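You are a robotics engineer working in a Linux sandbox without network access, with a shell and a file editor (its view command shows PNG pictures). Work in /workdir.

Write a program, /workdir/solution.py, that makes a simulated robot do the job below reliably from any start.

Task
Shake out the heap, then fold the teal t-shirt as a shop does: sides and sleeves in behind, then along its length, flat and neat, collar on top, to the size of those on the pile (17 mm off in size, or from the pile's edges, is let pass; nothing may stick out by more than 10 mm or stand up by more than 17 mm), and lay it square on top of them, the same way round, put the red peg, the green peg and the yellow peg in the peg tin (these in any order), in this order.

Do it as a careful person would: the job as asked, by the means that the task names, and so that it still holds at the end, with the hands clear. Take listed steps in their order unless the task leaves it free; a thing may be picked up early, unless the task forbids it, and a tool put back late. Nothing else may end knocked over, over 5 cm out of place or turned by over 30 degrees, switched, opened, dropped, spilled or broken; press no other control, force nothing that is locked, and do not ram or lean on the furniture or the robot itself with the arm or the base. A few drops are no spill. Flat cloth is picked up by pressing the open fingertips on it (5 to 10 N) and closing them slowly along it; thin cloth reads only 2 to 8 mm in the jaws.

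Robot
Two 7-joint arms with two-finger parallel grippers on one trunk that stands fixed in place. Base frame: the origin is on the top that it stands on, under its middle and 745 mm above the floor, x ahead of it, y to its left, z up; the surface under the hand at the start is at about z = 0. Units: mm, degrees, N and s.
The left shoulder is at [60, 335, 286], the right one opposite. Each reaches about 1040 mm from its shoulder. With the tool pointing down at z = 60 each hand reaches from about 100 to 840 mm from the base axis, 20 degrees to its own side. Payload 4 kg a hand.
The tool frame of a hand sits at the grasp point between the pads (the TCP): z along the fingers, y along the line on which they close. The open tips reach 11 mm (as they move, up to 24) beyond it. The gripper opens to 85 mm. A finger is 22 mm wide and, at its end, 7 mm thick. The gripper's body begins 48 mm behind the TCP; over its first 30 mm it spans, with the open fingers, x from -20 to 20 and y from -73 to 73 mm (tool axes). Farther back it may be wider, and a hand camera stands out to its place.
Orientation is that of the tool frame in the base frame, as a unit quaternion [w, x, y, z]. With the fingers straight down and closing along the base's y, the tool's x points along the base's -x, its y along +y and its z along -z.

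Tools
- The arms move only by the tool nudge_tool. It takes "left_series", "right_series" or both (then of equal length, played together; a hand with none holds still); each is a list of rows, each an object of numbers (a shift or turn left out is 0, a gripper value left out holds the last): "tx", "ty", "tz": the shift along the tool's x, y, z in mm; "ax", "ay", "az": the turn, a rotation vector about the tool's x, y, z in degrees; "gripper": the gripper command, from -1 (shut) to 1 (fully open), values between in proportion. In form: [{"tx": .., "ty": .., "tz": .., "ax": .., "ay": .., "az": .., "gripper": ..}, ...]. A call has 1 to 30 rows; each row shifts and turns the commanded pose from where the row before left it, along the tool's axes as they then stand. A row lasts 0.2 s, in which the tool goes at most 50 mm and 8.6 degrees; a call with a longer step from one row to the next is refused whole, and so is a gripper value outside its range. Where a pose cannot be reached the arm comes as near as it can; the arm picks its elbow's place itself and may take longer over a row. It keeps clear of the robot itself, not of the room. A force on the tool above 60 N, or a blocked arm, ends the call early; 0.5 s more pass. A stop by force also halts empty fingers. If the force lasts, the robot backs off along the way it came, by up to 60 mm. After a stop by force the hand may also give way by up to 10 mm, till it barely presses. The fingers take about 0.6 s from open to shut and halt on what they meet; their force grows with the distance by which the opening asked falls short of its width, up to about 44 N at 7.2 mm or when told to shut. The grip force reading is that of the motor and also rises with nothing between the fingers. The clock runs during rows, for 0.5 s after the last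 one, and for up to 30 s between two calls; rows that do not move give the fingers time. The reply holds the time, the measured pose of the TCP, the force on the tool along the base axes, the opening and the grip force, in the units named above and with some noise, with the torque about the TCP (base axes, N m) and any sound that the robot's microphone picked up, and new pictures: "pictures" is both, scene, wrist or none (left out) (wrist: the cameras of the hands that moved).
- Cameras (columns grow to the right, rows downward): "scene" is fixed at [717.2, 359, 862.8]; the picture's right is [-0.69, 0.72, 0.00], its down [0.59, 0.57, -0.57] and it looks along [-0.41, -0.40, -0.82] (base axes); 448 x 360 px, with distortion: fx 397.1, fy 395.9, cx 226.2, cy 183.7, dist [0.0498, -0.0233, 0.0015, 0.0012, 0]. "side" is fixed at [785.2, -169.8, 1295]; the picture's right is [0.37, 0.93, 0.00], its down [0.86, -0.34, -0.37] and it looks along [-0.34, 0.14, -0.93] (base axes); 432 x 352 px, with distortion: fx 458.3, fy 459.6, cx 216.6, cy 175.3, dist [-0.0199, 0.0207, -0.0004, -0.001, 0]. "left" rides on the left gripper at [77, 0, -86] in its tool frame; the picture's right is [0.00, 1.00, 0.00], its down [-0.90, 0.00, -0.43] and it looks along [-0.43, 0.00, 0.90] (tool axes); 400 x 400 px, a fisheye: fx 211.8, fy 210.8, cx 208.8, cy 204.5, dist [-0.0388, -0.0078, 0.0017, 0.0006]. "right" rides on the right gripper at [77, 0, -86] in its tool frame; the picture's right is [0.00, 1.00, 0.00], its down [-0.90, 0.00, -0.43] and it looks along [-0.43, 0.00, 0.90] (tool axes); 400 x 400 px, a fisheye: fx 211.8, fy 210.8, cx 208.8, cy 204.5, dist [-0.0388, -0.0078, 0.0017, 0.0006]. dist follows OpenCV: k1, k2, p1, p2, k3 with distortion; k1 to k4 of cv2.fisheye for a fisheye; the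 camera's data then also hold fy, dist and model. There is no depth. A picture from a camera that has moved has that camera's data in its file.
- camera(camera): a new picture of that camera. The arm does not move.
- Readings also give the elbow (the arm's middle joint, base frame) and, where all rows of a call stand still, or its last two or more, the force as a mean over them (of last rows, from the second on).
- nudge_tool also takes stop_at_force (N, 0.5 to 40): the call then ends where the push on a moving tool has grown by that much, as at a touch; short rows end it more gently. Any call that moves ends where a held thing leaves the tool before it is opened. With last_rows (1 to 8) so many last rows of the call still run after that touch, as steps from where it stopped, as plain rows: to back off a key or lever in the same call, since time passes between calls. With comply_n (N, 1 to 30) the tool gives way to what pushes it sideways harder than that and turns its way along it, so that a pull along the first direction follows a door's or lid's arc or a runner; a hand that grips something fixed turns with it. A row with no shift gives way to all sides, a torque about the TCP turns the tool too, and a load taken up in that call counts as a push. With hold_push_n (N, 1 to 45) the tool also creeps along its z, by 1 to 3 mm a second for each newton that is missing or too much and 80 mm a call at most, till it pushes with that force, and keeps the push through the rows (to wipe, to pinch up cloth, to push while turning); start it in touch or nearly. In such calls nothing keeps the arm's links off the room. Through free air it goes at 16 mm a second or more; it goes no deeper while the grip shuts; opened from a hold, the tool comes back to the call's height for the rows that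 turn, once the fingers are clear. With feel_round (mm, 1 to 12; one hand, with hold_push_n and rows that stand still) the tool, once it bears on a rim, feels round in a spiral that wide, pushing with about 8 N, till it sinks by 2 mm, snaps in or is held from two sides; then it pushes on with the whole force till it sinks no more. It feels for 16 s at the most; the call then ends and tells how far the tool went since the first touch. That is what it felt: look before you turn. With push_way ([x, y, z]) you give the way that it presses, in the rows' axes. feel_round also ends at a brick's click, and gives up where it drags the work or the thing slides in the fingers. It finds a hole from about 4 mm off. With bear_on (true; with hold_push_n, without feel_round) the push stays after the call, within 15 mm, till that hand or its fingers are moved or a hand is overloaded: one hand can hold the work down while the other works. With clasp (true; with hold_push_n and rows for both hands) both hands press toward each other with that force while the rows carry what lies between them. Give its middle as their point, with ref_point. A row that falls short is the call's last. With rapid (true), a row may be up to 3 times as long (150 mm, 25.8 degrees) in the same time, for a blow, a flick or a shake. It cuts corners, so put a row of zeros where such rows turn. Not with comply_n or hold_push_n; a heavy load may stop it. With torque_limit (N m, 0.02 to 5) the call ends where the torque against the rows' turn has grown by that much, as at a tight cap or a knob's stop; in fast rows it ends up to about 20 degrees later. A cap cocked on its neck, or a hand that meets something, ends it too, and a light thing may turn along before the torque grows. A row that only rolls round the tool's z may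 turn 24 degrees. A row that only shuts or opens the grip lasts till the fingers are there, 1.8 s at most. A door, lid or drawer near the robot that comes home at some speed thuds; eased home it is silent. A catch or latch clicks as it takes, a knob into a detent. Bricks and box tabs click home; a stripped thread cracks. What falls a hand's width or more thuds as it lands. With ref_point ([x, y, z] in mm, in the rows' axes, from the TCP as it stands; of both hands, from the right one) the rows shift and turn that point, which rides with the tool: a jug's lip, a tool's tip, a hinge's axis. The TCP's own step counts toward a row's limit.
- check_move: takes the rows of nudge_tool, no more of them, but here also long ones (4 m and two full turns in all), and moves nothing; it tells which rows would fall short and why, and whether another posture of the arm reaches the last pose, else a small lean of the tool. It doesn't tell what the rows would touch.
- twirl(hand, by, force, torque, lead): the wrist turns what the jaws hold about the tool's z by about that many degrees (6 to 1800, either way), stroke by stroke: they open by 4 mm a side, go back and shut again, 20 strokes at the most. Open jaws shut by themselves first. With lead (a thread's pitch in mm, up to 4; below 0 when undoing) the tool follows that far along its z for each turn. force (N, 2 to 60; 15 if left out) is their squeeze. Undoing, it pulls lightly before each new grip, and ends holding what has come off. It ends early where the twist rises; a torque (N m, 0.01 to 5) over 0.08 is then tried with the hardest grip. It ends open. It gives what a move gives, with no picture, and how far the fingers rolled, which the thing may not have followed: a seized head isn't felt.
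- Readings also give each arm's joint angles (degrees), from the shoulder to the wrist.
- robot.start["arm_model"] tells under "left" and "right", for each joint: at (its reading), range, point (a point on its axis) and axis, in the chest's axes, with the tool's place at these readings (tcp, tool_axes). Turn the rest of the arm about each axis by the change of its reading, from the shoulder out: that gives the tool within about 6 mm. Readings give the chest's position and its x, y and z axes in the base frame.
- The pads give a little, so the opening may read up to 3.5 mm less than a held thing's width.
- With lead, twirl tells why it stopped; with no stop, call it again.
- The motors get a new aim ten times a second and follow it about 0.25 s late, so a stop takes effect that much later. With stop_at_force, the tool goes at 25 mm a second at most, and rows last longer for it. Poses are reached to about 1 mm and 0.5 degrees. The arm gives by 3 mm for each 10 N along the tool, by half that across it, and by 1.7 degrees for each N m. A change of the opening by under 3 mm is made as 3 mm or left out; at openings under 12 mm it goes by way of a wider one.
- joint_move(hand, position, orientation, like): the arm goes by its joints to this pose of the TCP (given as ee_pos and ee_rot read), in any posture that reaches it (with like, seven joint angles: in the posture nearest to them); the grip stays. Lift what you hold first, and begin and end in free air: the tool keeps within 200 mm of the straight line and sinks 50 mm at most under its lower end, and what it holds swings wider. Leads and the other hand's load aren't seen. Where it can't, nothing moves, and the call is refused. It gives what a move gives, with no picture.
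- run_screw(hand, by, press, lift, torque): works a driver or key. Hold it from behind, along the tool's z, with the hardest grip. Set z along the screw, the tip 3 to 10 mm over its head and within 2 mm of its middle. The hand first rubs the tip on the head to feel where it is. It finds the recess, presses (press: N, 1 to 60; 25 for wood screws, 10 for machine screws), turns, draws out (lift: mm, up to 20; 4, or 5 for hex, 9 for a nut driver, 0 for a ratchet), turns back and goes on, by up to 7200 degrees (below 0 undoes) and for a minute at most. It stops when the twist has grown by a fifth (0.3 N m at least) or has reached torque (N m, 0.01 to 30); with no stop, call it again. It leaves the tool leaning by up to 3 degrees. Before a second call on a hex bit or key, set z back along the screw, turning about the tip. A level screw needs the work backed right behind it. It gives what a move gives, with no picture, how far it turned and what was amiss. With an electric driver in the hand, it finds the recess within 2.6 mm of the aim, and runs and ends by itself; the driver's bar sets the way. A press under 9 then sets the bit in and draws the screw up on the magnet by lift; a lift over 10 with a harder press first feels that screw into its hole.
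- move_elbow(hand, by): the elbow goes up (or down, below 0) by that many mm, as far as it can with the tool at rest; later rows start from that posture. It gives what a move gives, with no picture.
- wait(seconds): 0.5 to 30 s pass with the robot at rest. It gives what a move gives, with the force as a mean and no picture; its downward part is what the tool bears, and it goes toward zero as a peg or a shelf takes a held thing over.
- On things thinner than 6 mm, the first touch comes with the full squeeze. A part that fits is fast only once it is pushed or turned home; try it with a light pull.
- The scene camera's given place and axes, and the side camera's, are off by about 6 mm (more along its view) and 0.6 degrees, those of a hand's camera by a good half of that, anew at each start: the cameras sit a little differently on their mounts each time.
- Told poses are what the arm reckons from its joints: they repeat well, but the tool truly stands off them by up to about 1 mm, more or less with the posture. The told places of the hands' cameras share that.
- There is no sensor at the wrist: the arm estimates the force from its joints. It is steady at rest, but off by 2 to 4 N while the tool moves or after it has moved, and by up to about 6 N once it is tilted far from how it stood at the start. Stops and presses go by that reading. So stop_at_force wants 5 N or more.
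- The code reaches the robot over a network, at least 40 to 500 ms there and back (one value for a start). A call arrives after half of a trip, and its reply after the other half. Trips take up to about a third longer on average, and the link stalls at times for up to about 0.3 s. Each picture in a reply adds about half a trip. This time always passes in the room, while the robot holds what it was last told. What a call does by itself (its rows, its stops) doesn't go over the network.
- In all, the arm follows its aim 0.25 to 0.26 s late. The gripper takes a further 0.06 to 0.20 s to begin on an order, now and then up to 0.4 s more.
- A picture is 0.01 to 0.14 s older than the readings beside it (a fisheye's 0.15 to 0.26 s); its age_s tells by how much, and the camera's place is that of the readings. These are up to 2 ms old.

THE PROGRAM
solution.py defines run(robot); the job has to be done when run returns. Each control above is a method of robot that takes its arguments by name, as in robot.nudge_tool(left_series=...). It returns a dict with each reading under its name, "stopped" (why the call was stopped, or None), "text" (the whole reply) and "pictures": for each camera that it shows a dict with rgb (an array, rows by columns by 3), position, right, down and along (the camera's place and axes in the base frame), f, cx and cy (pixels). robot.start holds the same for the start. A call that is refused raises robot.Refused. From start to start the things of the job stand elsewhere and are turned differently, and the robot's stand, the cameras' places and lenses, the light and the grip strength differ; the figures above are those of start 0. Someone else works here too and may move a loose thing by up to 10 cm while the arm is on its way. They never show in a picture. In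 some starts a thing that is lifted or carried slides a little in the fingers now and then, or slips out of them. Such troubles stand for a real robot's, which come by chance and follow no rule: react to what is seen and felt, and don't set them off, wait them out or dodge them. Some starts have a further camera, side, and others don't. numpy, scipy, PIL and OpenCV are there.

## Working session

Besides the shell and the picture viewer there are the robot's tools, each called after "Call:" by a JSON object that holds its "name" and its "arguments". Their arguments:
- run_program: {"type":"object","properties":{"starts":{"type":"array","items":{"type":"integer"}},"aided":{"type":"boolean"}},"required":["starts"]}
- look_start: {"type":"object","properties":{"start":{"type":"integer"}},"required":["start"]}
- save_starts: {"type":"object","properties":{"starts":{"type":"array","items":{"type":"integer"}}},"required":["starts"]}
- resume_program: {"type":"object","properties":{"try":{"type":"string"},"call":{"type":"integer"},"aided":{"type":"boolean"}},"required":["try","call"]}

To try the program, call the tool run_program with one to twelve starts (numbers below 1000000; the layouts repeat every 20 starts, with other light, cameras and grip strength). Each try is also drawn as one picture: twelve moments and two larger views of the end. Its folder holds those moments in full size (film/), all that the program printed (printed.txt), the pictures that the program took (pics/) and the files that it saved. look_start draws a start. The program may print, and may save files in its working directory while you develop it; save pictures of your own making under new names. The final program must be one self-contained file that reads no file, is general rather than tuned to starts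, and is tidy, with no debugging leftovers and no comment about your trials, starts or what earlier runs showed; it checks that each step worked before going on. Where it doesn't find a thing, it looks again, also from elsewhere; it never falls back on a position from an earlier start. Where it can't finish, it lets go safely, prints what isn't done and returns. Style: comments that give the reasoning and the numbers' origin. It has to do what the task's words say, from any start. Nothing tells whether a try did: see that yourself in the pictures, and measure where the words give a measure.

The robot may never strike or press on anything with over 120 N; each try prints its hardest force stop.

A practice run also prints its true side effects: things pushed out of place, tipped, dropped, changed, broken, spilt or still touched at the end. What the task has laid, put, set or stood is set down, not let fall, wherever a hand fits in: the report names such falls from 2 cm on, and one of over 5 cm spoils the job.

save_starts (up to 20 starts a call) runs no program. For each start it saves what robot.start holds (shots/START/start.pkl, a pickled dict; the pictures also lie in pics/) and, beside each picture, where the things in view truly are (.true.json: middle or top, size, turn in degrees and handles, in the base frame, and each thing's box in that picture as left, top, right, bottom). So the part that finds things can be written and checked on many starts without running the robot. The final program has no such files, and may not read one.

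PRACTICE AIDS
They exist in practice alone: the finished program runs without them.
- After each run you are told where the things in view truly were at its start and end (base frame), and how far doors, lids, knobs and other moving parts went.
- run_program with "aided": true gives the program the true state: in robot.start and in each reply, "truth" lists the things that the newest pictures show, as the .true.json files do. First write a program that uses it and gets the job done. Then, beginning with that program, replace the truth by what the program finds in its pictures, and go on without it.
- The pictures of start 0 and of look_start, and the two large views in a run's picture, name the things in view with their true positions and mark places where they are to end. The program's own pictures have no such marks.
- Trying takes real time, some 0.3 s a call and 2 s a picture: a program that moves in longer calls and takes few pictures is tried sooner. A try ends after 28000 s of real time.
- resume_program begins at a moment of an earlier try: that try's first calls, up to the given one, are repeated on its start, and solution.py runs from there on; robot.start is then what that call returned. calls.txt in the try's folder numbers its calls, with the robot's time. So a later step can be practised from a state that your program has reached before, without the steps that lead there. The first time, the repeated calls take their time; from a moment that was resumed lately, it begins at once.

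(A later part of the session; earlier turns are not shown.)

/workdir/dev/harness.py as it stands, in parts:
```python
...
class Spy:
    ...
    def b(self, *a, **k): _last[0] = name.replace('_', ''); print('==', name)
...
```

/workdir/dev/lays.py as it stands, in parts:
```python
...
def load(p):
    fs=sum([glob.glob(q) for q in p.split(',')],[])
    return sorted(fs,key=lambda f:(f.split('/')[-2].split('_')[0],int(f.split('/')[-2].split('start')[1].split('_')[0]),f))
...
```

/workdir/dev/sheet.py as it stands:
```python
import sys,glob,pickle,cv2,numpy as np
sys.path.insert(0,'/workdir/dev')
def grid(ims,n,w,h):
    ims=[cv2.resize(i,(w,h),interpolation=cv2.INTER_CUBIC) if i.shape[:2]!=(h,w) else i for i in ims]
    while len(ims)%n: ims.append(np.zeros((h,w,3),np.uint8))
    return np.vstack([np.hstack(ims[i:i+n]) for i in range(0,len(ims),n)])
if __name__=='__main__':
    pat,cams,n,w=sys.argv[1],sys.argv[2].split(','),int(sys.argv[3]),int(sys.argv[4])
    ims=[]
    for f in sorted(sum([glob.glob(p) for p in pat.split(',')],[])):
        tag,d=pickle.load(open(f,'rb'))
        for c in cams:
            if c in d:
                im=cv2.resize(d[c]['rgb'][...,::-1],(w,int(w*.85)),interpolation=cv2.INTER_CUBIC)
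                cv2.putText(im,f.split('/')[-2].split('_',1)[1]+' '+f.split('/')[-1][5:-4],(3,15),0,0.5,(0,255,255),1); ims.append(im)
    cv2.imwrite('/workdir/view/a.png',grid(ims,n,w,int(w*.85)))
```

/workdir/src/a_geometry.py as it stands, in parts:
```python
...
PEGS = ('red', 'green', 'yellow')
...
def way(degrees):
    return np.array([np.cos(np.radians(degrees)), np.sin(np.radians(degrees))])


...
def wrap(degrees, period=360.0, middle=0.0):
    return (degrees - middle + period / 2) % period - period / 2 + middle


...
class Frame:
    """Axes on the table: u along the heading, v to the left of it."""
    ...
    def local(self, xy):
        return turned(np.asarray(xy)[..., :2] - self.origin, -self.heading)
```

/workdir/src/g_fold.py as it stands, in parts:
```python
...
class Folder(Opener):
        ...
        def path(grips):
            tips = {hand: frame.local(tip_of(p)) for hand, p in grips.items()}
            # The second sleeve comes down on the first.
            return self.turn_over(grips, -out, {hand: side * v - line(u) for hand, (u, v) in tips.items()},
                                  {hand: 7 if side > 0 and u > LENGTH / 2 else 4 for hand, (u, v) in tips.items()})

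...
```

View /workdir/view/a.png

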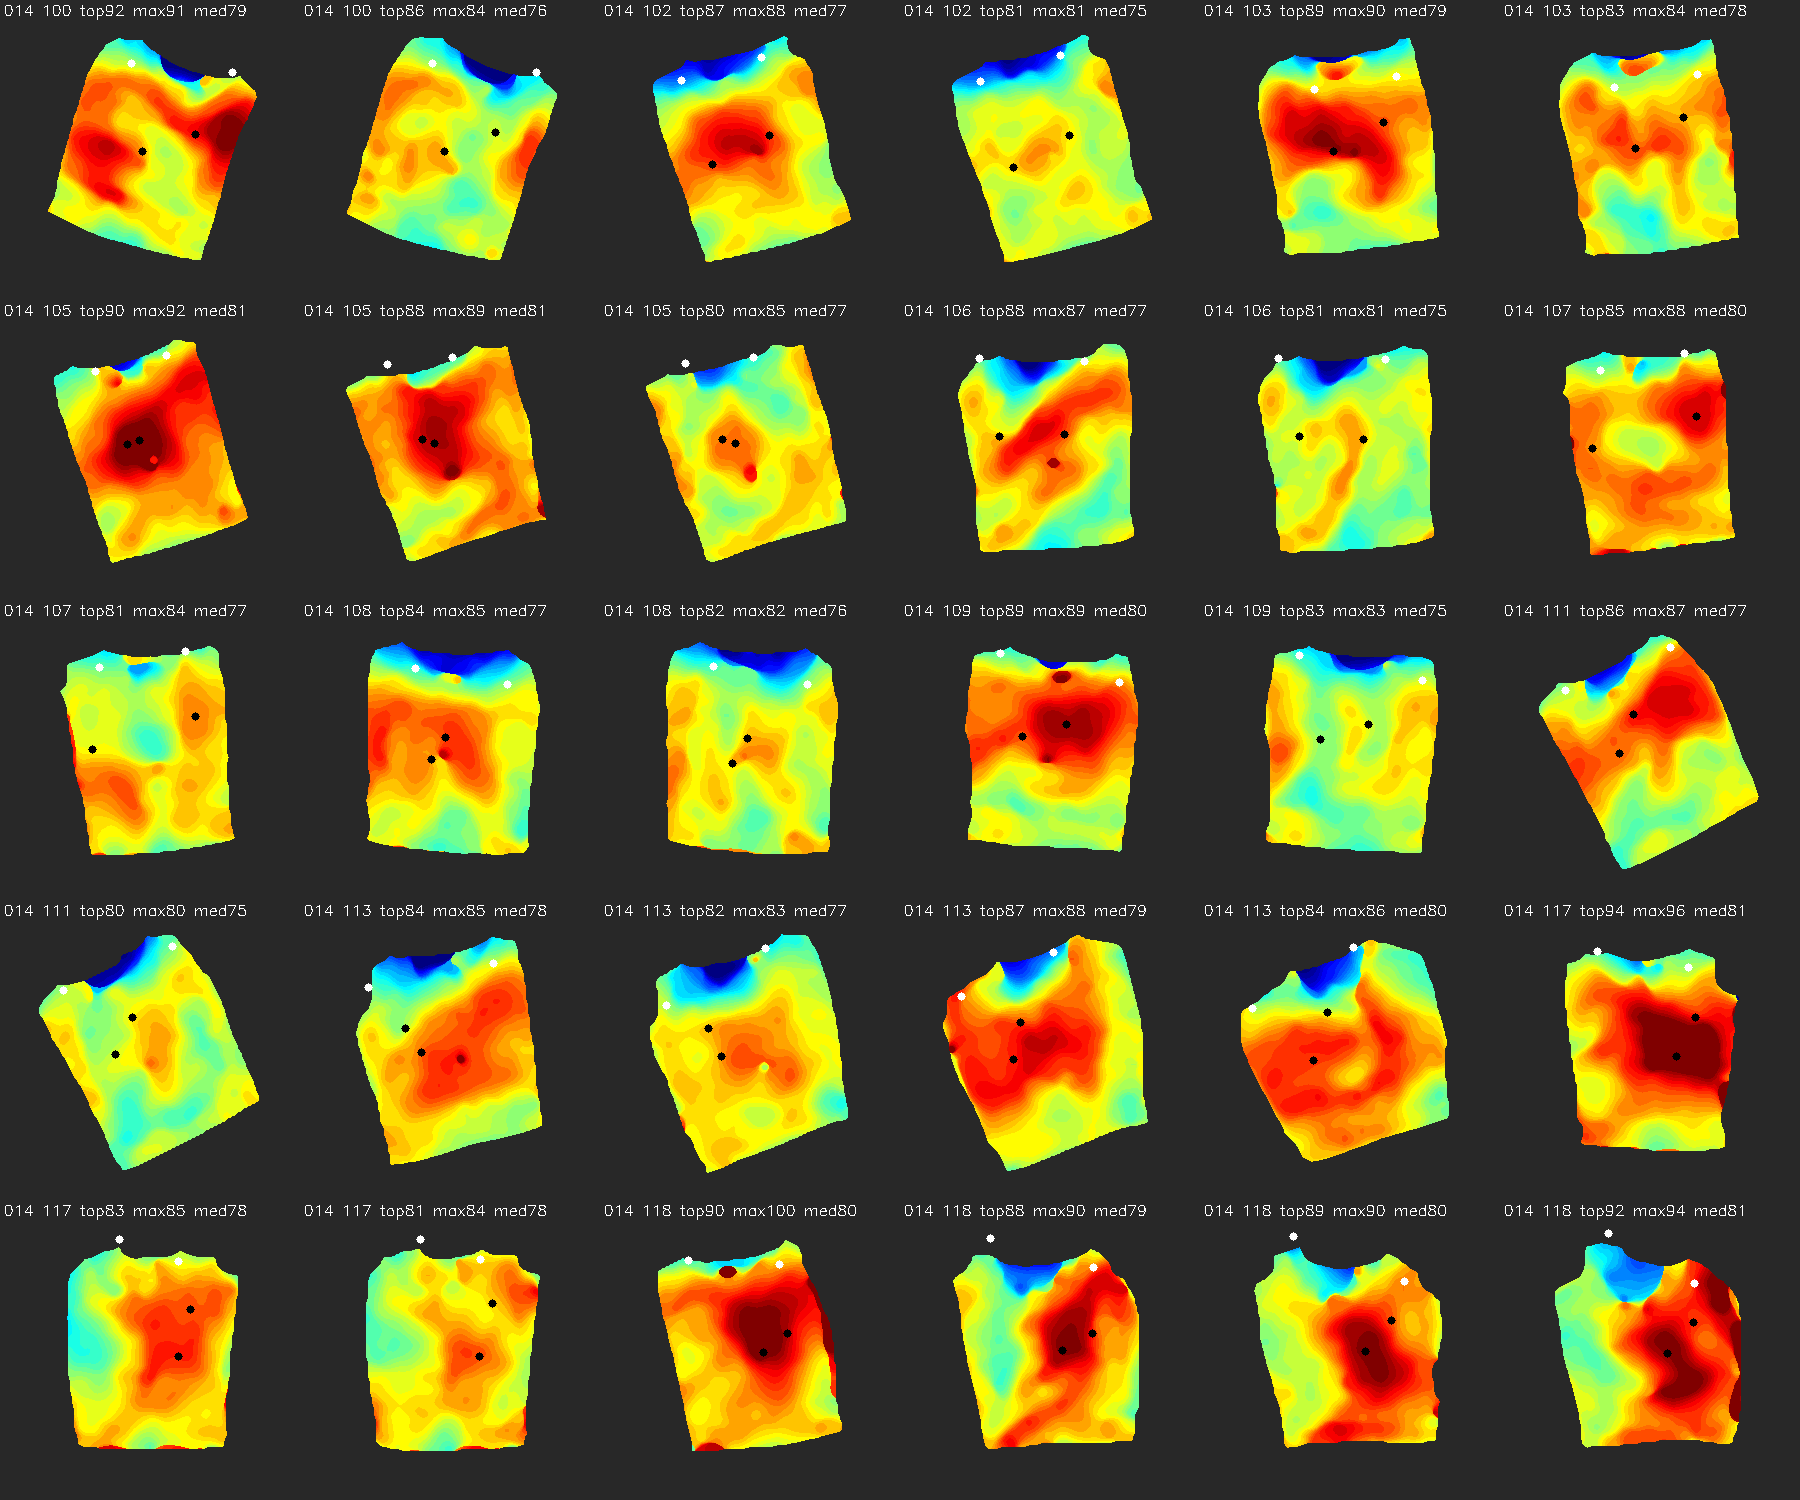

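```bash
cd /workdir; grep -n "pack_pegs" -A60 runs/014_start111/log.txt | sed -E 's/L\[[^R]*R/R/' | cut -c1-200; grep PILE runs/014_start111/log.txt
```

```text
182:== pack_pegs
183-   #125 3159/375.8 park n2 R[327,-413,230] w85.2 f[1,-1,0] j[17,58,18] e706
184-   #126 3163/378.3 view_from_above n8 R[509,-380,320] w85.2 f[0,-3,0] j[13,80,11] e682
185-   #127 3168/381.0 view_from_above n8 R[541,-474,155] w85.2 f[0,0,1] j[13,58,24] e632
186-   #128 3175/384.9 view_from_above n5 R[542,-387,155] w85.2 f[1,-1,1] j[14,56,14] e640
187-   #129 3179/387.4 pick_peg n4 R[610,-387,54] w30.4 f[0,0,2] j[10,51,19] e564
188-   #130 3184/390.7 touch_down n13 R[610,-386,32] w30.4 f[1,2,0] j[10,48,20] e554 STOP stopped in row 12 (right hand): the force on the tool changed by as much as was asked; the commanded pose now 
189-   #131 3188/392.8 pick_peg n4 R[610,-386,35] w14.8 f[1,0,-1] j[10,48,20] e555
190-   #132 3191/394.3 pick_peg n3 R[610,-386,85] w14.8 f[1,-2,1] j[10,55,19] e579
191-   #133 3196/396.6 put_peg n7 R[534,-480,83] w14.8 f[1,-1,0] j[10,47,27] e608
192-   #134 3200/398.6 put_peg n4 R[612,-458,74] w14.8 f[2,-1,2] j[10,55,22] e566
193-   #135 3207/402.5 touch_down n15 R[612,-458,38] w14.8 f[1,1,2] j[10,50,23] e549
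194-   #136 3210/404.6 let_peg_go n6 R[612,-458,110] w24.4 f[1,0,1] j[10,59,22] e582
195-   #137 3214/406.6 view_from_above n5 R[542,-476,156] w85.2 f[0,-1,-1] j[12,59,24] e631
196-   #138 3221/411.1 view_from_above n8 R[559,-248,155] w85.2 f[0,-2,0] j[11,58,-3] e631
197-   #139 3225/413.6 pick_peg n4 R[631,-236,55] w30.0 f[0,1,1] j[9,54,-2] e551
198-   #140 3229/417.0 touch_down n13 R[630,-236,32] w30.0 f[0,-1,1] j[9,51,-2] e540 STOP stopped in row 12 (right hand): the force on the tool changed by as much as was asked; the commanded pose now 
199-   #141 3233/419.1 pick_peg n6 R[630,-222,35] w22.4 f[2,-3,4] j[9,52,-3] e540
200-   #142 3236/420.8 touch_down n5 R[630,-223,33] w22.0 f[3,-2,2] j[9,51,-3] e540 STOP stopped in row 4 (right hand): the force on the tool changed by as much as was asked; the commanded pose now li
201-   #143 3239/423.0 pick_peg n4 R[631,-222,38] w0.0 f[3,-1,3] j[9,52,-3] e542
202-Trying again: the yellow peg is not in the fingers
203-   #144 3242/425.1 let_peg_go n6 R[629,-222,107] w24.0 f[2,-1,1] j[9,60,-4] e574
204-   #145 3247/427.8 view_from_above n9 R[540,-475,156] w85.2 f[0,-1,0] j[10,58,22] e633
205-   #146 3256/432.2 view_from_above n7 R[592,-339,155] w85.2 f[1,-1,0] j[9,61,6] e618
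206-   #147 3260/435.2 pick_peg n4 R[659,-337,54] w30.4 f[1,-2,1] j[13,57,-6] e536
207-   #148 3266/438.5 touch_down n13 R[658,-337,32] w30.4 f[1,-1,1] j[12,54,-6] e525 STOP stopped in row 12 (right hand): the force on the tool changed by as much as was asked; the commanded pose now
208-   #149 3270/440.6 pick_peg n4 R[658,-337,34] w14.8 f[1,-1,0] j[12,55,-6] e527
209-   #150 3274/442.2 pick_peg n3 R[658,-337,85] w14.8 f[1,-2,1] j[13,60,-7] e550
210-   #151 3280/444.9 put_peg n9 R[535,-478,85] w14.8 f[0,0,0] j[7,47,25] e610
211-   #152 3285/446.9 put_peg n4 R[613,-492,75] w14.8 f[1,-1,0] j[7,56,23] e561
212-   #153 3292/450.8 touch_down n15 R[613,-493,38] w14.8 f[0,-3,1] j[7,52,23] e544
213-   #154 3295/452.9 let_peg_go n6 R[613,-493,110] w24.4 f[1,-1,1] j[7,60,23] e576
214-   #155 3300/454.8 view_from_above n5 R[542,-475,155] w85.2 f[2,-1,2] j[8,57,22] e634
215-   #156 3309/459.5 view_from_above n9 R[559,-242,155] w85.2 f[2,-1,0] j[8,59,-5] e630
216-   #157 3313/462.1 pick_peg n4 R[627,-228,55] w30.0 f[1,-1,2] j[7,53,-4] e553
217-   #158 3317/465.4 touch_down n13 R[627,-228,31] w30.0 f[0,-1,3] j[7,50,-4] e541 STOP stopped in row 12 (right hand): the force on the tool changed by as much as was asked; the commanded pose now 
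218-   #159 3321/467.6 pick_peg n6 R[626,-242,33] w21.6 f[1,0,4] j[6,50,-3] e544
219-   #160 3324/469.1 touch_down n4 R[626,-243,33] w21.6 f[0,-1,4] j[7,50,-3] e544 STOP stopped in row 3 (right hand): the force on the tool changed by as much as was asked; the commanded pose now li
220-   #161 3328/471.2 pick_peg n4 R[628,-243,38] w0.0 f[2,-2,6] j[6,51,-3] e546
221-Trying again: the yellow peg is not in the fingers
222-   #162 3332/473.3 let_peg_go n6 R[627,-243,107] w24.0 f[-1,0,0] j[7,59,-4] e578
223-   #163 3336/476.1 view_from_above n9 R[541,-478,154] w85.2 f[0,-1,-1] j[7,58,22] e632
224-   #164 3345/480.6 view_from_above n8 R[560,-260,155] w85.2 f[1,-1,-1] j[6,58,-5] e632
225-   #165 3349/483.1 pick_peg n4 R[629,-248,54] w30.4 f[1,-2,1] j[5,53,-2] e553
226-   #166 3354/486.4 touch_down n13 R[629,-247,32] w30.4 f[1,-2,1] j[5,51,-2] e542 STOP stopped in row 12 (right hand): the force on the tool changed by as much as was asked; the commanded pose now 
227-   #167 3359/488.5 pick_peg n6 R[628,-234,34] w22.4 f[1,-2,1] j[5,51,-4] e542
228-   #168 3362/490.8 touch_down n5 R[628,-233,27] w22.4 f[2,0,0] j[5,50,-4] e538 STOP stopped in row 5 (right hand): the force on the tool changed by as much as was asked; the commanded pose now lie
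229-   #169 3365/492.7 pick_peg n4 R[628,-234,30] w14.8 f[2,-1,1] j[5,51,-4] e539
230-   #170 3368/494.2 pick_peg n3 R[628,-233,84] w14.8 f[1,-2,1] j[5,57,-4] e566
231-   #171 3376/497.5 put_peg n12 R[533,-486,85] w14.8 f[0,-1,0] j[3,47,23] e609
232-   #172 3380/499.5 put_peg n4 R[611,-484,74] w14.8 f[3,0,0] j[4,55,20] e564
233-   #173 3388/503.1 touch_down n15 R[610,-484,46] w14.8 f[1,1,1] j[3,52,20] e551 STOP stopped in row 14 (right hand): the force on the tool changed by as much as was asked; the commanded pose now l
234-   #174 3392/505.2 let_peg_go n6 R[610,-484,118] w23.6 f[1,-2,-1] j[4,61,20] e582
235-   #175 3396/507.2 view_from_above n5 R[540,-484,155] w85.2 f[0,0,0] j[4,58,20] e632
236-   #176 3402/511.5 clear_hands n6 R[400,-440,320] w85.2 f[0,0,0] j[4,76,19] e703
PILE [ 333.5 -351.1] 29.1 226.1 186.0 50.0 ('err', array([-0.,  1.]), 0.1)
PILE [ 331.1 -352.7] 29.8 225.6 185.6 50.0 ('err', array([0.7, 1.1]), 0.8)
```

```bash
cd /workdir; grep -n "pack_pegs" -A30 runs/014_start107/log.txt | sed -E 's/L\[[^R]*R/R/' | cut -c1-200; cat runs/014_start111/printed.txt | tail -20; ls runs/014_start111/film
```

```text
181:== pack_pegs
182-   #123 3092/345.4 park n2 R[339,-164,230] w85.2 f[-1,0,1] j[2,59,-30] e703
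183-   #124 3098/348.1 view_from_above n10 R[509,-380,322] w85.2 f[1,-1,0] j[14,80,11] e682
184-   #125 3102/350.6 view_from_above n8 R[518,-268,155] w85.2 f[0,0,0] j[12,54,-1] e650
185-   #126 3111/354.3 view_from_above n6 R[590,-155,155] w85.2 f[-1,0,0] j[11,64,-12] e603
186-   #127 3116/358.4 pick_peg n14 R[662,-148,53] w30.4 f[0,-1,1] j[-10,62,65] e510
187-   #128 3121/361.5 touch_down n12 R[662,-148,32] w30.4 f[0,0,1] j[-10,60,65] e500 STOP stopped in row 12 (right hand): the force on the tool changed by as much as was asked; the commanded pose now
188-   #129 3124/363.4 pick_peg n6 R[676,-148,35] w22.8 f[-1,0,3] j[-10,62,65] e490
189-   #130 3127/364.8 touch_down n5 R[676,-148,35] w22.8 f[-1,0,2] j[-10,62,65] e489 STOP stopped in row 4 (right hand): the force on the tool changed by as much as was asked; the commanded pose now 
190-   #131 3131/366.9 pick_peg n4 R[677,-148,39] w0.0 f[1,0,4] j[-10,63,65] e492
191-Trying again: the red peg is not in the fingers
192-   #132 3134/368.8 let_peg_go n6 R[676,-149,108] w24.0 f[1,0,1] j[-11,71,66] e521
193-   #133 3140/372.5 view_from_above n15 R[519,-267,155] w85.2 f[1,0,0] j[9,54,-3] e650
194-   #134 3147/376.5 view_from_above n7 R[508,-124,155] w85.2 f[0,0,-1] j[8,57,-20] e637
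195-   #135 3150/378.7 pick_peg n4 R[577,-123,53] w29.9 f[0,0,1] j[6,51,-16] e564
196-   #136 3155/381.8 touch_down n13 R[576,-123,32] w29.6 f[0,0,1] j[6,48,-16] e554 STOP stopped in row 12 (right hand): the force on the tool changed by as much as was asked; the commanded pose now 
197-   #137 3158/383.5 pick_peg n4 R[576,-123,34] w14.8 f[1,0,1] j[6,48,-16] e555
198-   #138 3161/384.8 pick_peg n3 R[576,-123,85] w14.8 f[0,-1,-1] j[6,54,-16] e578
199-   #139 3168/387.1 put_peg n8 R[512,-273,83] w14.8 f[1,1,-1] j[4,42,1] e627
200-   #140 3172/388.7 put_peg n4 R[589,-249,74] w14.8 f[0,0,1] j[4,50,-1] e586
201-   #141 3180/392.4 touch_down n15 R[589,-249,38] w14.8 f[1,-1,2] j[4,46,-1] e569
202-   #142 3183/394.5 let_peg_go n6 R[588,-248,110] w24.5 f[0,0,-1] j[4,55,-1] e601
203-   #143 3186/396.2 view_from_above n5 R[520,-268,155] w85.2 f[1,-1,0] j[6,54,-4] e650
204-   #144 3193/400.1 view_from_above n6 R[597,-156,154] w85.2 f[0,0,1] j[5,64,-15] e599
205-   #145 3198/404.3 pick_peg n14 R[672,-149,54] w30.8 f[1,-1,0] j[-14,64,62] e499
206-   #146 3202/407.4 touch_down n13 R[670,-149,32] w30.8 f[0,0,2] j[-14,62,62] e490 STOP stopped in row 12 (right hand): the force on the tool changed by as much as was asked; the commanded pose now
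207-   #147 3207/409.3 pick_peg n6 R[685,-150,34] w21.9 f[0,0,3] j[-14,64,63] e480
208-   #148 3209/411.0 touch_down n5 R[685,-150,24] w21.6 f[-1,0,2] j[-14,63,63] e475
209-   #149 3211/412.7 pick_peg n4 R[685,-150,25] w14.8 f[-1,0,0] j[-14,63,63] e476
210-   #150 3214/414.0 pick_peg n3 R[685,-150,84] w14.8 f[0,0,-1] j[-14,70,63] e502
211-   #151 3221/417.3 put_peg n13 R[512,-272,85] w14.8 f[1,1,-1] j[4,42,1] e628
real 3402 
00_0s.png
01_37s.png
02_62s.png
03_86s.png
04_112s.png
05_141s.png
06_169s.png
07_213s.png
08_273s.png
09_349s.png
10_411s.png
11_512s.png
```

```bash
cd /workdir; python3 - <<'E'
import cv2,numpy as np
ims=[]
for r,ns in (('014_start111',(138,156,164,175)),('014_start107',(126,144))):
    import glob
    fs=sorted(glob.glob(f'runs/{r}/pics/*_right.png'))
    print([f.split('/')[-1][:3] for f in fs][-16:])
    for f in fs[-16:]:
        ims.append(cv2.putText(cv2.imread(f)[:300],r[-3:]+' '+f.split('/')[-1][:3],(3,15),0,.5,(0,255,255),1))
import sys; sys.path.insert(0,'dev')
from sheet import grid
cv2.imwrite('view/a.png',grid(ims[:16],4,480,360))
cv2.imwrite('view/b.png',grid(ims[16:],4,480,360))
E
```

```text
['154', '156', '157', '158', '164', '168', '169', '177', '178', '184', '188', '189', '197', '198', '206', '210']
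['151', '152', '153', '156', '157', '158', '166', '167', '173', '177', '178', '186', '190', '191', '197', '201']
```

View /workdir/view/a.png

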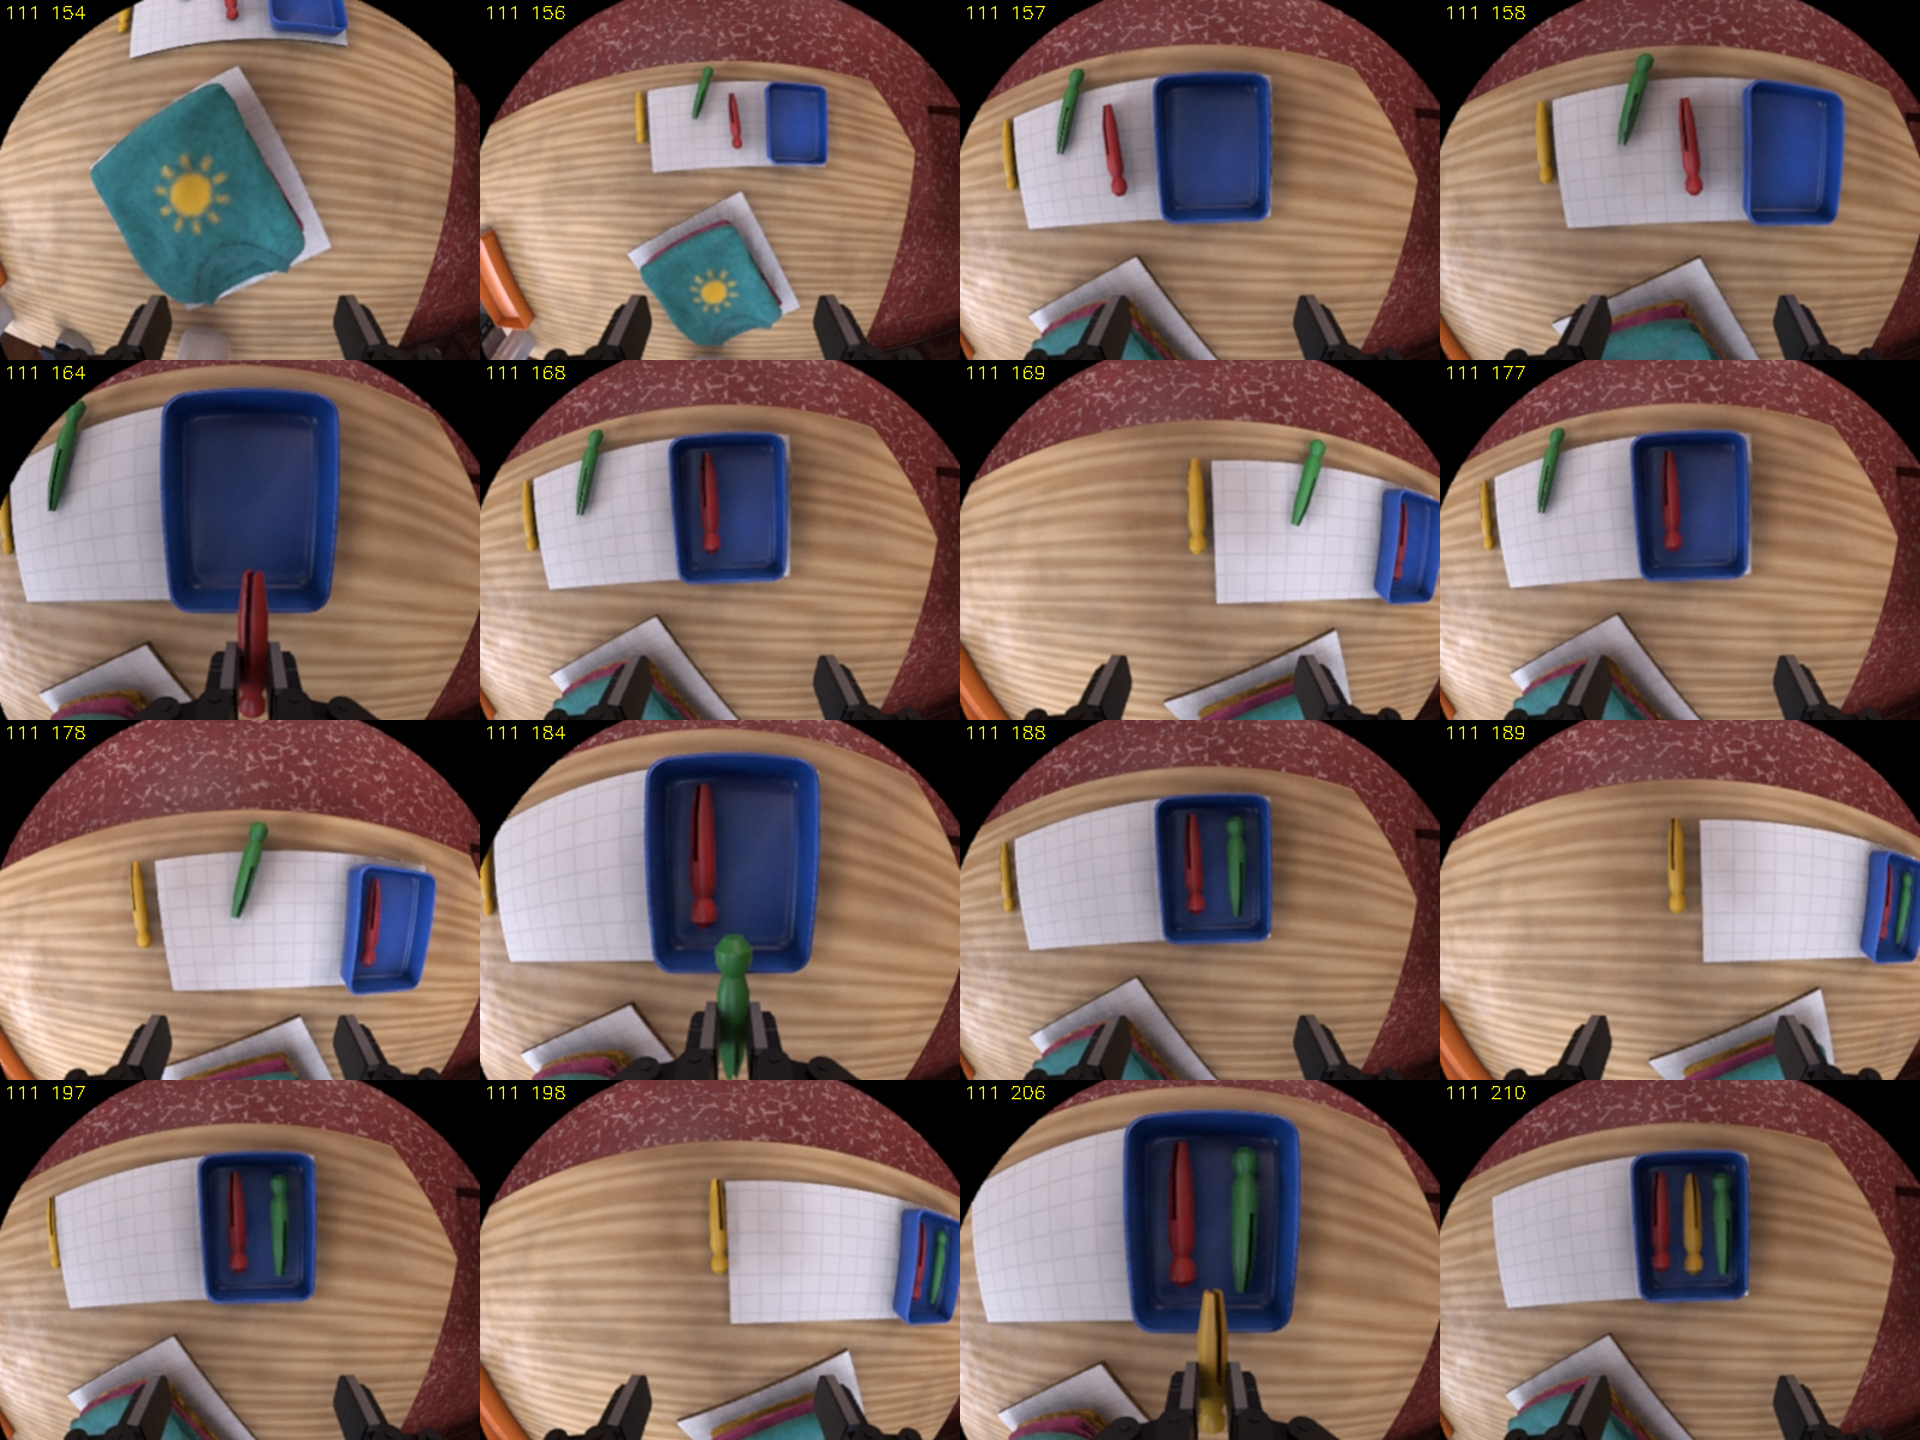

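```bash
cd /workdir; head -20 runs/014_start111/calls.txt | cut -c1-200; ls shots | tr '\n' ' '; ls shots/3 shots/3/pics; python3 - <<'E'
import sys,json,glob
sys.path[:0]=['/workdir/dev']
from lays import *
for s in range(20):
    T={}
    for f in glob.glob(f'shots/{s}/pics/*.true.json'):
        j=json.load(open(f)); j=j if isinstance(j,list) else j.get('things',j)
        for x in j:
            if isinstance(x,dict) and 'centre' in x: T[x['name']]=x
    if s==0: print({k:(v['centre'],v.get('size'),v.get('yaw')) for k,v in T.items()})
    k=T.get('folded pink t-shirt'); t=T.get('peg tin')
    if not(k and t): print(s,'?',list(T)); continue
    K=Frame(k['centre'][:2],k['yaw']-90)
    def d(p):
        q=np.maximum(abs(K.local(np.array(p)))-[115,95],0); return np.linalg.norm(q,axis=-1).min()
    h=wrap(t['yaw'],180); 
    c=np.array(t['centre'][:2]); 
    print(s,'pile',K.origin.round(),round(K.heading),'tin',c.round(),round(t['yaw']),t.get('size'),'gap rear peg end',[round(d([c-q*way(hh) for q in (77,100,122)])) for hh in (wrap(t['yaw'],180),wrap(t['yaw']+90,180))],'pegs',[(np.round(T[n+' peg']['centre']).astype(int).tolist(),round(d([T[n+' peg']['centre'][:2]]))) for n in PEGS if n+' peg' in T])
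E
```

```text
1 2.5 s nudge_tool
2 13.3 s joint_move
3 21.9 s joint_move
4 25.0 s nudge_tool
5 30.0 s nudge_tool
6 33.7 s nudge_tool
7 37.4 s nudge_tool
8 41.3 s nudge_tool
9 46.4 s nudge_tool
10 48.9 s nudge_tool
11 51.2 s nudge_tool
12 53.5 s nudge_tool
13 55.9 s nudge_tool
14 62.5 s nudge_tool
15 63.9 s check_move
16 66.8 s nudge_tool
17 68.2 s nudge_tool
18 70.7 s nudge_tool
19 74.0 s nudge_tool
20 75.1 s nudge_tool
0 1 10 11 12 13 14 15 16 17 18 19 2 3 4 5 6 7 8 9 shots/3:
pics
start.pkl

shots/3/pics:
000_left.json
000_left.png
000_left.true.json
000_right.json
000_right.png
000_right.true.json
000_scene.json
000_scene.png
000_scene.true.json
000_side.json
000_side.png
000_side.true.json
{'teal t-shirt': ([410.0, 243.0, 35.0], None, None), 'red peg': ([557.0, -136.0, 16.0], [90.0, 15.0, 15.0], 173.0), 'green peg': ([584.0, -85.0, 16.0], [90.0, 15.0, 15.0], 5.0), 'yellow peg': ([585.0, -21.0, 16.0], [90.0, 15.0, 15.0], 154.0), 'folded pink t-shirt': ([295.0, -103.0, 40.0], [189.0, 229.0, 21.0], 72.0), 'folded yellow t-shirt': ([289.0, -94.0, 19.0], [189.0, 229.0, 21.0], 70.0), 'peg board': ([570.0, -139.0, 5.0], [280.0, 140.0, 9.0], 94.0), 'peg tin': ([576.0, -224.0, 27.0], [125.0, 90.0, 35.0], -176.0), 'linen board': ([290.0, -98.0, 5.0], [240.0, 270.0, 9.0], 71.0)}
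0 pile [ 295. -103.] -18 tin [ 576. -224.] -176 [125.0, 90.0, 35.0] gap rear peg end [77, 144] pegs [([557, -136, 16], 144), ([584, -85, 16], 155), ([585, -21, 16], 154)]
1 pile [ 351. -299.] -7 tin [ 615. -482.] -173 [125.0, 90.0, 35.0] gap rear peg end [98, 140] pegs [([609, -391, 16], 152), ([599, -338, 16], 136), ([622, -252, 16], 148)]
2 pile [ 338. -288.] 16 tin [ 602. -492.] 174 [125.0, 90.0, 35.0] gap rear peg end [128, 251] pegs [([611, -417, 16], 153), ([610, -367, 16], 137), ([619, -293, 16], 154)]
3 pile [ 375. -356.] 5 tin [ 633. -460.] -170 [125.0, 90.0, 35.0] gap rear peg end [43, 122] pegs [([609, -374, 16], 117), ([628, -321, 16], 140), ([601, -266, 16], 118)]
4 pile [ 331. -308.] -17 tin [ 578. -473.] 178 [125.0, 90.0, 35.0] gap rear peg end [56, 200] pegs [([562, -381, 16], 127), ([583, -329, 16], 132), ([581, -274, 16], 115)]
5 pile [ 358. -421.] 17 tin [ 613. -480.] 175 [125.0, 90.0, 35.0] gap rear peg end [0, 136] pegs [([624, -390, 16], 148), ([625, -336, 16], 165), ([625, -282, 16], 181)]
6 pile [ 359. -281.] 5 tin [ 605. -504.] 178 [125.0, 90.0, 35.0] gap rear peg end [134, 247] pegs [([612, -413, 16], 139), ([610, -359, 16], 128), ([639, -301, 16], 162)]
7 pile [ 342. -104.] 4 tin [ 588. -266.] -175 [125.0, 90.0, 35.0] gap rear peg end [86, 117] pegs [([663, -146, 7], 202), ([576, -122, 16], 117), ([593, -4, 7], 142)]
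8 pile [ 328. -352.] -1 tin [ 547. -538.] 180 [125.0, 90.0, 35.0] gap rear peg end [89, 105] pegs [([552, -447, 16], 111), ([548, -393, 16], 106), ([525, -317, 16], 81)]
9 pile [ 297. -429.] -2 tin [ 572. -553.] -176 [125.0, 90.0, 35.0] gap rear peg end [54, 151] pegs [([569, -462, 16], 158), ([561, -408, 16], 148), ([568, -290, 7], 160)]
10 ? ['teal t-shirt', 'red peg', 'green peg', 'yellow peg', 'folded pink t-shirt', 'folded yellow t-shirt', 'linen board']
11 pile [ 334. -352.] 29 tin [ 613. -476.] -178 [125.0, 90.0, 35.0] gap rear peg end [93, 129] pegs [([613, -385, 16], 132), ([660, -336, 16], 185), ([631, -235, 7], 201)]
12 pile [ 335. -477.] 29 tin [ 614. -512.] -176 [125.0, 90.0, 35.0] gap rear peg end [19, 145] pegs [([611, -421, 16], 154), ([622, -371, 16], 187), ([596, -313, 16], 193)]
13 pile [ 356. -364.] 10 tin [ 612. -452.] -177 [125.0, 90.0, 35.0] gap rear peg end [21, 131] pegs [([701, -330, 7], 231), ([557, -310, 16], 92), ([643, -236, 16], 190)]
14 pile [ 360. -378.] -3 tin [ 603. -470.] -179 [125.0, 90.0, 35.0] gap rear peg end [11, 124] pegs [([557, -355, 16], 81), ([665, -287, 16], 185), ([596, -271, 16], 118)]
15 pile [ 348. -373.] -2 tin [ 614. -478.] -176 [125.0, 90.0, 35.0] gap rear peg end [36, 142] pegs [([562, -405, 16], 100), ([568, -362, 16], 104), ([635, -257, 16], 171)]
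16 pile [ 333. -239.] 0 tin [ 583. -413.] 176 [125.0, 90.0, 35.0] gap rear peg end [72, 203] pegs [([621, -317, 16], 173), ([527, -280, 16], 79), ([659, -208, 16], 211)]
17 pile [ 373. -245.] -1 tin [ 605. -417.] -179 [125.0, 90.0, 35.0] gap rear peg end [77, 116] pegs [([584, -343, 16], 98), ([651, -262, 16], 163), ([597, -218, 16], 108)]
18 pile [ 298. -416.] 8 tin [ 507. -486.] 91 [125.0, 90.0, 35.0] gap rear peg end [92, 0] pegs [([622, -398, 16], 208), ([557, -360, 16], 149), ([604, -307, 16], 203)]
19 pile [ 347. -292.] 19 tin [ 612. -386.] 179 [125.0, 90.0, 35.0] gap rear peg end [38, 172] pegs [([618, -295, 16], 140), ([664, -243, 16], 201), ([612, -187, 16], 170)]
```

```bash
cd /workdir; mkdir -p old/src_run014; cp src/* old/src_run014/; cat dev/ed.py; cat dev/build.sh; cat /tmp/fk2.py; cat dev/fake.py | head -80; awk 'length>120{print FILENAME": "FNR": "length}' src/*
```

```text
def sub(f,a,b):
    f='/workdir/src/'+f; s=open(f).read(); assert s.count(a)==1,(f,s.count(a),a); open(f,'w').write(s.replace(a,b))
def cut(f,a,b,new):
    f='/workdir/src/'+f; s=open(f).read(); i=s.index(a); j=s.index(b,i) if b else len(s); open(f,'w').write(s[:i]+new+s[j:])
A,B,C,D,E,F,G,H,I='a_geometry.py b_arms.py c_vision.py d_table.py e_cloth.py f_open.py g_fold.py h_pegs.py i_job.py'.split()
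#!/bin/bash
cd /workdir; cat src/[a-z]_*.py dev/harness.py "$@" > solution.py; python3 -c "import solution"
# crash check of the folding steps on replayed pictures
import sys,os,pickle,glob
sys.path[:0]=['/workdir','/workdir/dev']
from fake import Fake
import solution as S, numpy as np
os.makedirs('/tmp/fk/x_start7',exist_ok=True); os.chdir('/tmp/fk/x_start7')
L=lambda f: pickle.load(open(sorted(glob.glob('/workdir/runs/'+f))[-1],'rb'))['pictures']
def main(robot):
    J=S.Job(robot); cur=[L('009_start7/snap_001*')]
    def look(y=None,z=4.0):
        J.pictures=[S.balanced(p) for p in cur[0]]; J.shirt=S.Shirt(J.pictures,z); J.table.update(J.pictures,J.shirt)
    J.look=look; J.calibrate=lambda:None; J.survey()
    J.views_round=lambda xy:L('009_start7/snap*pink.pkl'); J.round=[]; J.find_pile()
    cur[0]=L('008_start7/snap*hempass.pkl'); J.strictness=9; J.in_lane=lambda f:True; fr=J.open_shirt(); cur[0]=L("008_start7/snap_005*"); J.look(); J.tip_spots(J.tip_pass(J.tip_spots(None,[]),None),[]); cur[0]=L("008_start7/snap*hempass.pkl"); J.look()
    J.fold_side(fr,-1,lambda u:85); cur[0]=L('008_start7/snap*foldside.pkl'); J.fold_sides(fr); J.fold_length(fr.heading)
    cur[0]=L('008_start7/snap*foldlength.pkl'); J.look(z=15); J.transfer(fr.heading,-1,0)
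    J.views_round=lambda xy:[S.balanced(p) for p in L('008_start7/snap*pile.pkl')]; J.inspect(); J.transfer(J.pile.heading,1,51); J.inspect(); J.pat(); J.fetch()
S.harness(main)(Fake(7))
"""kinematic stand-in, only to catch crashes: poses follow the rows, pictures are replayed"""
import pickle, json, numpy as np, os, sys
from scipy.spatial.transform import Rotation as R
class Fake:
    class Refused(Exception): pass
    def __init__(s, S, pics=None):
        s.start = pickle.load(open(f'/workdir/shots/{S}/start.pkl', 'rb')); s.pics = pics or s.start['pictures']
        s.start['truth'] = json.load(open(f'/workdir/shots/{S}/pics/000_scene.true.json'))['things']
        s.st = dict(s.start)
    def out(s):
        s.st['pictures'] = s.pics() if callable(s.pics) else s.pics; s.st['text'] = ''; return dict(s.st)
    def camera(s, camera): return {'pictures': s.out()['pictures']}
    def check_move(s, **kw): json.dumps(kw); return {'text': 'fine'}
    def wait(s, seconds): s.st['clock'] += seconds; return s.out()
    def joint_move(s, hand, position, orientation, like=None):
        s.st[hand + '_ee_pos'] = position; s.st[hand + '_ee_rot'] = orientation; return s.out()
    def nudge_tool(s, rapid=False, **kw):
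        n = 0
        for h in ('left', 'right'):
            rows = kw.get(h + '_series')
            if not rows: continue
            assert len(rows) <= 30 and n in (0, len(rows)); n = len(rows); json.dumps(rows)
            p = np.array(s.st[h + '_ee_pos']); w, x, y, z = s.st[h + '_ee_rot']; r = R.from_quat([x, y, z, w])
            for row in rows:
                t = np.array([row.get(k, 0) for k in ('tx', 'ty', 'tz')]); a = np.array([row.get(k, 0) for k in ('ax', 'ay', 'az')])
                assert np.linalg.norm(t) <= (150 if rapid else 50) and np.linalg.norm(a) <= (25.8 if rapid else 8.6), row
                p = p + r.apply(t); r = r * R.from_rotvec(a, degrees=True)
                if 'gripper' in row: s.st[h + '_gripper_width'] = max(float(os.environ.get('GRIP', 3.5)), (row['gripper'] + 1) * 42.5)
            x, y, z, w = r.as_quat(); s.st[h + '_ee_pos'] = p.tolist(); s.st[h + '_ee_rot'] = [w, x, y, z]
        s.st['clock'] += n * .2 + .5
        return s.out()
if __name__ == '__main__':
    S = int(sys.argv[1]); os.makedirs(f'/tmp/fk/x_start{S}', exist_ok=True); os.chdir(f'/tmp/fk/x_start{S}')
    sys.path.insert(0, '/workdir'); import solution
    solution.run(Fake(S % 20))
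src/c_vision.py: 108: 128
src/e_cloth.py: 29: 123
src/e_cloth.py: 190: 121
src/f_open.py: 33: 121
src/f_open.py: 175: 123
src/f_open.py: 252: 126
```

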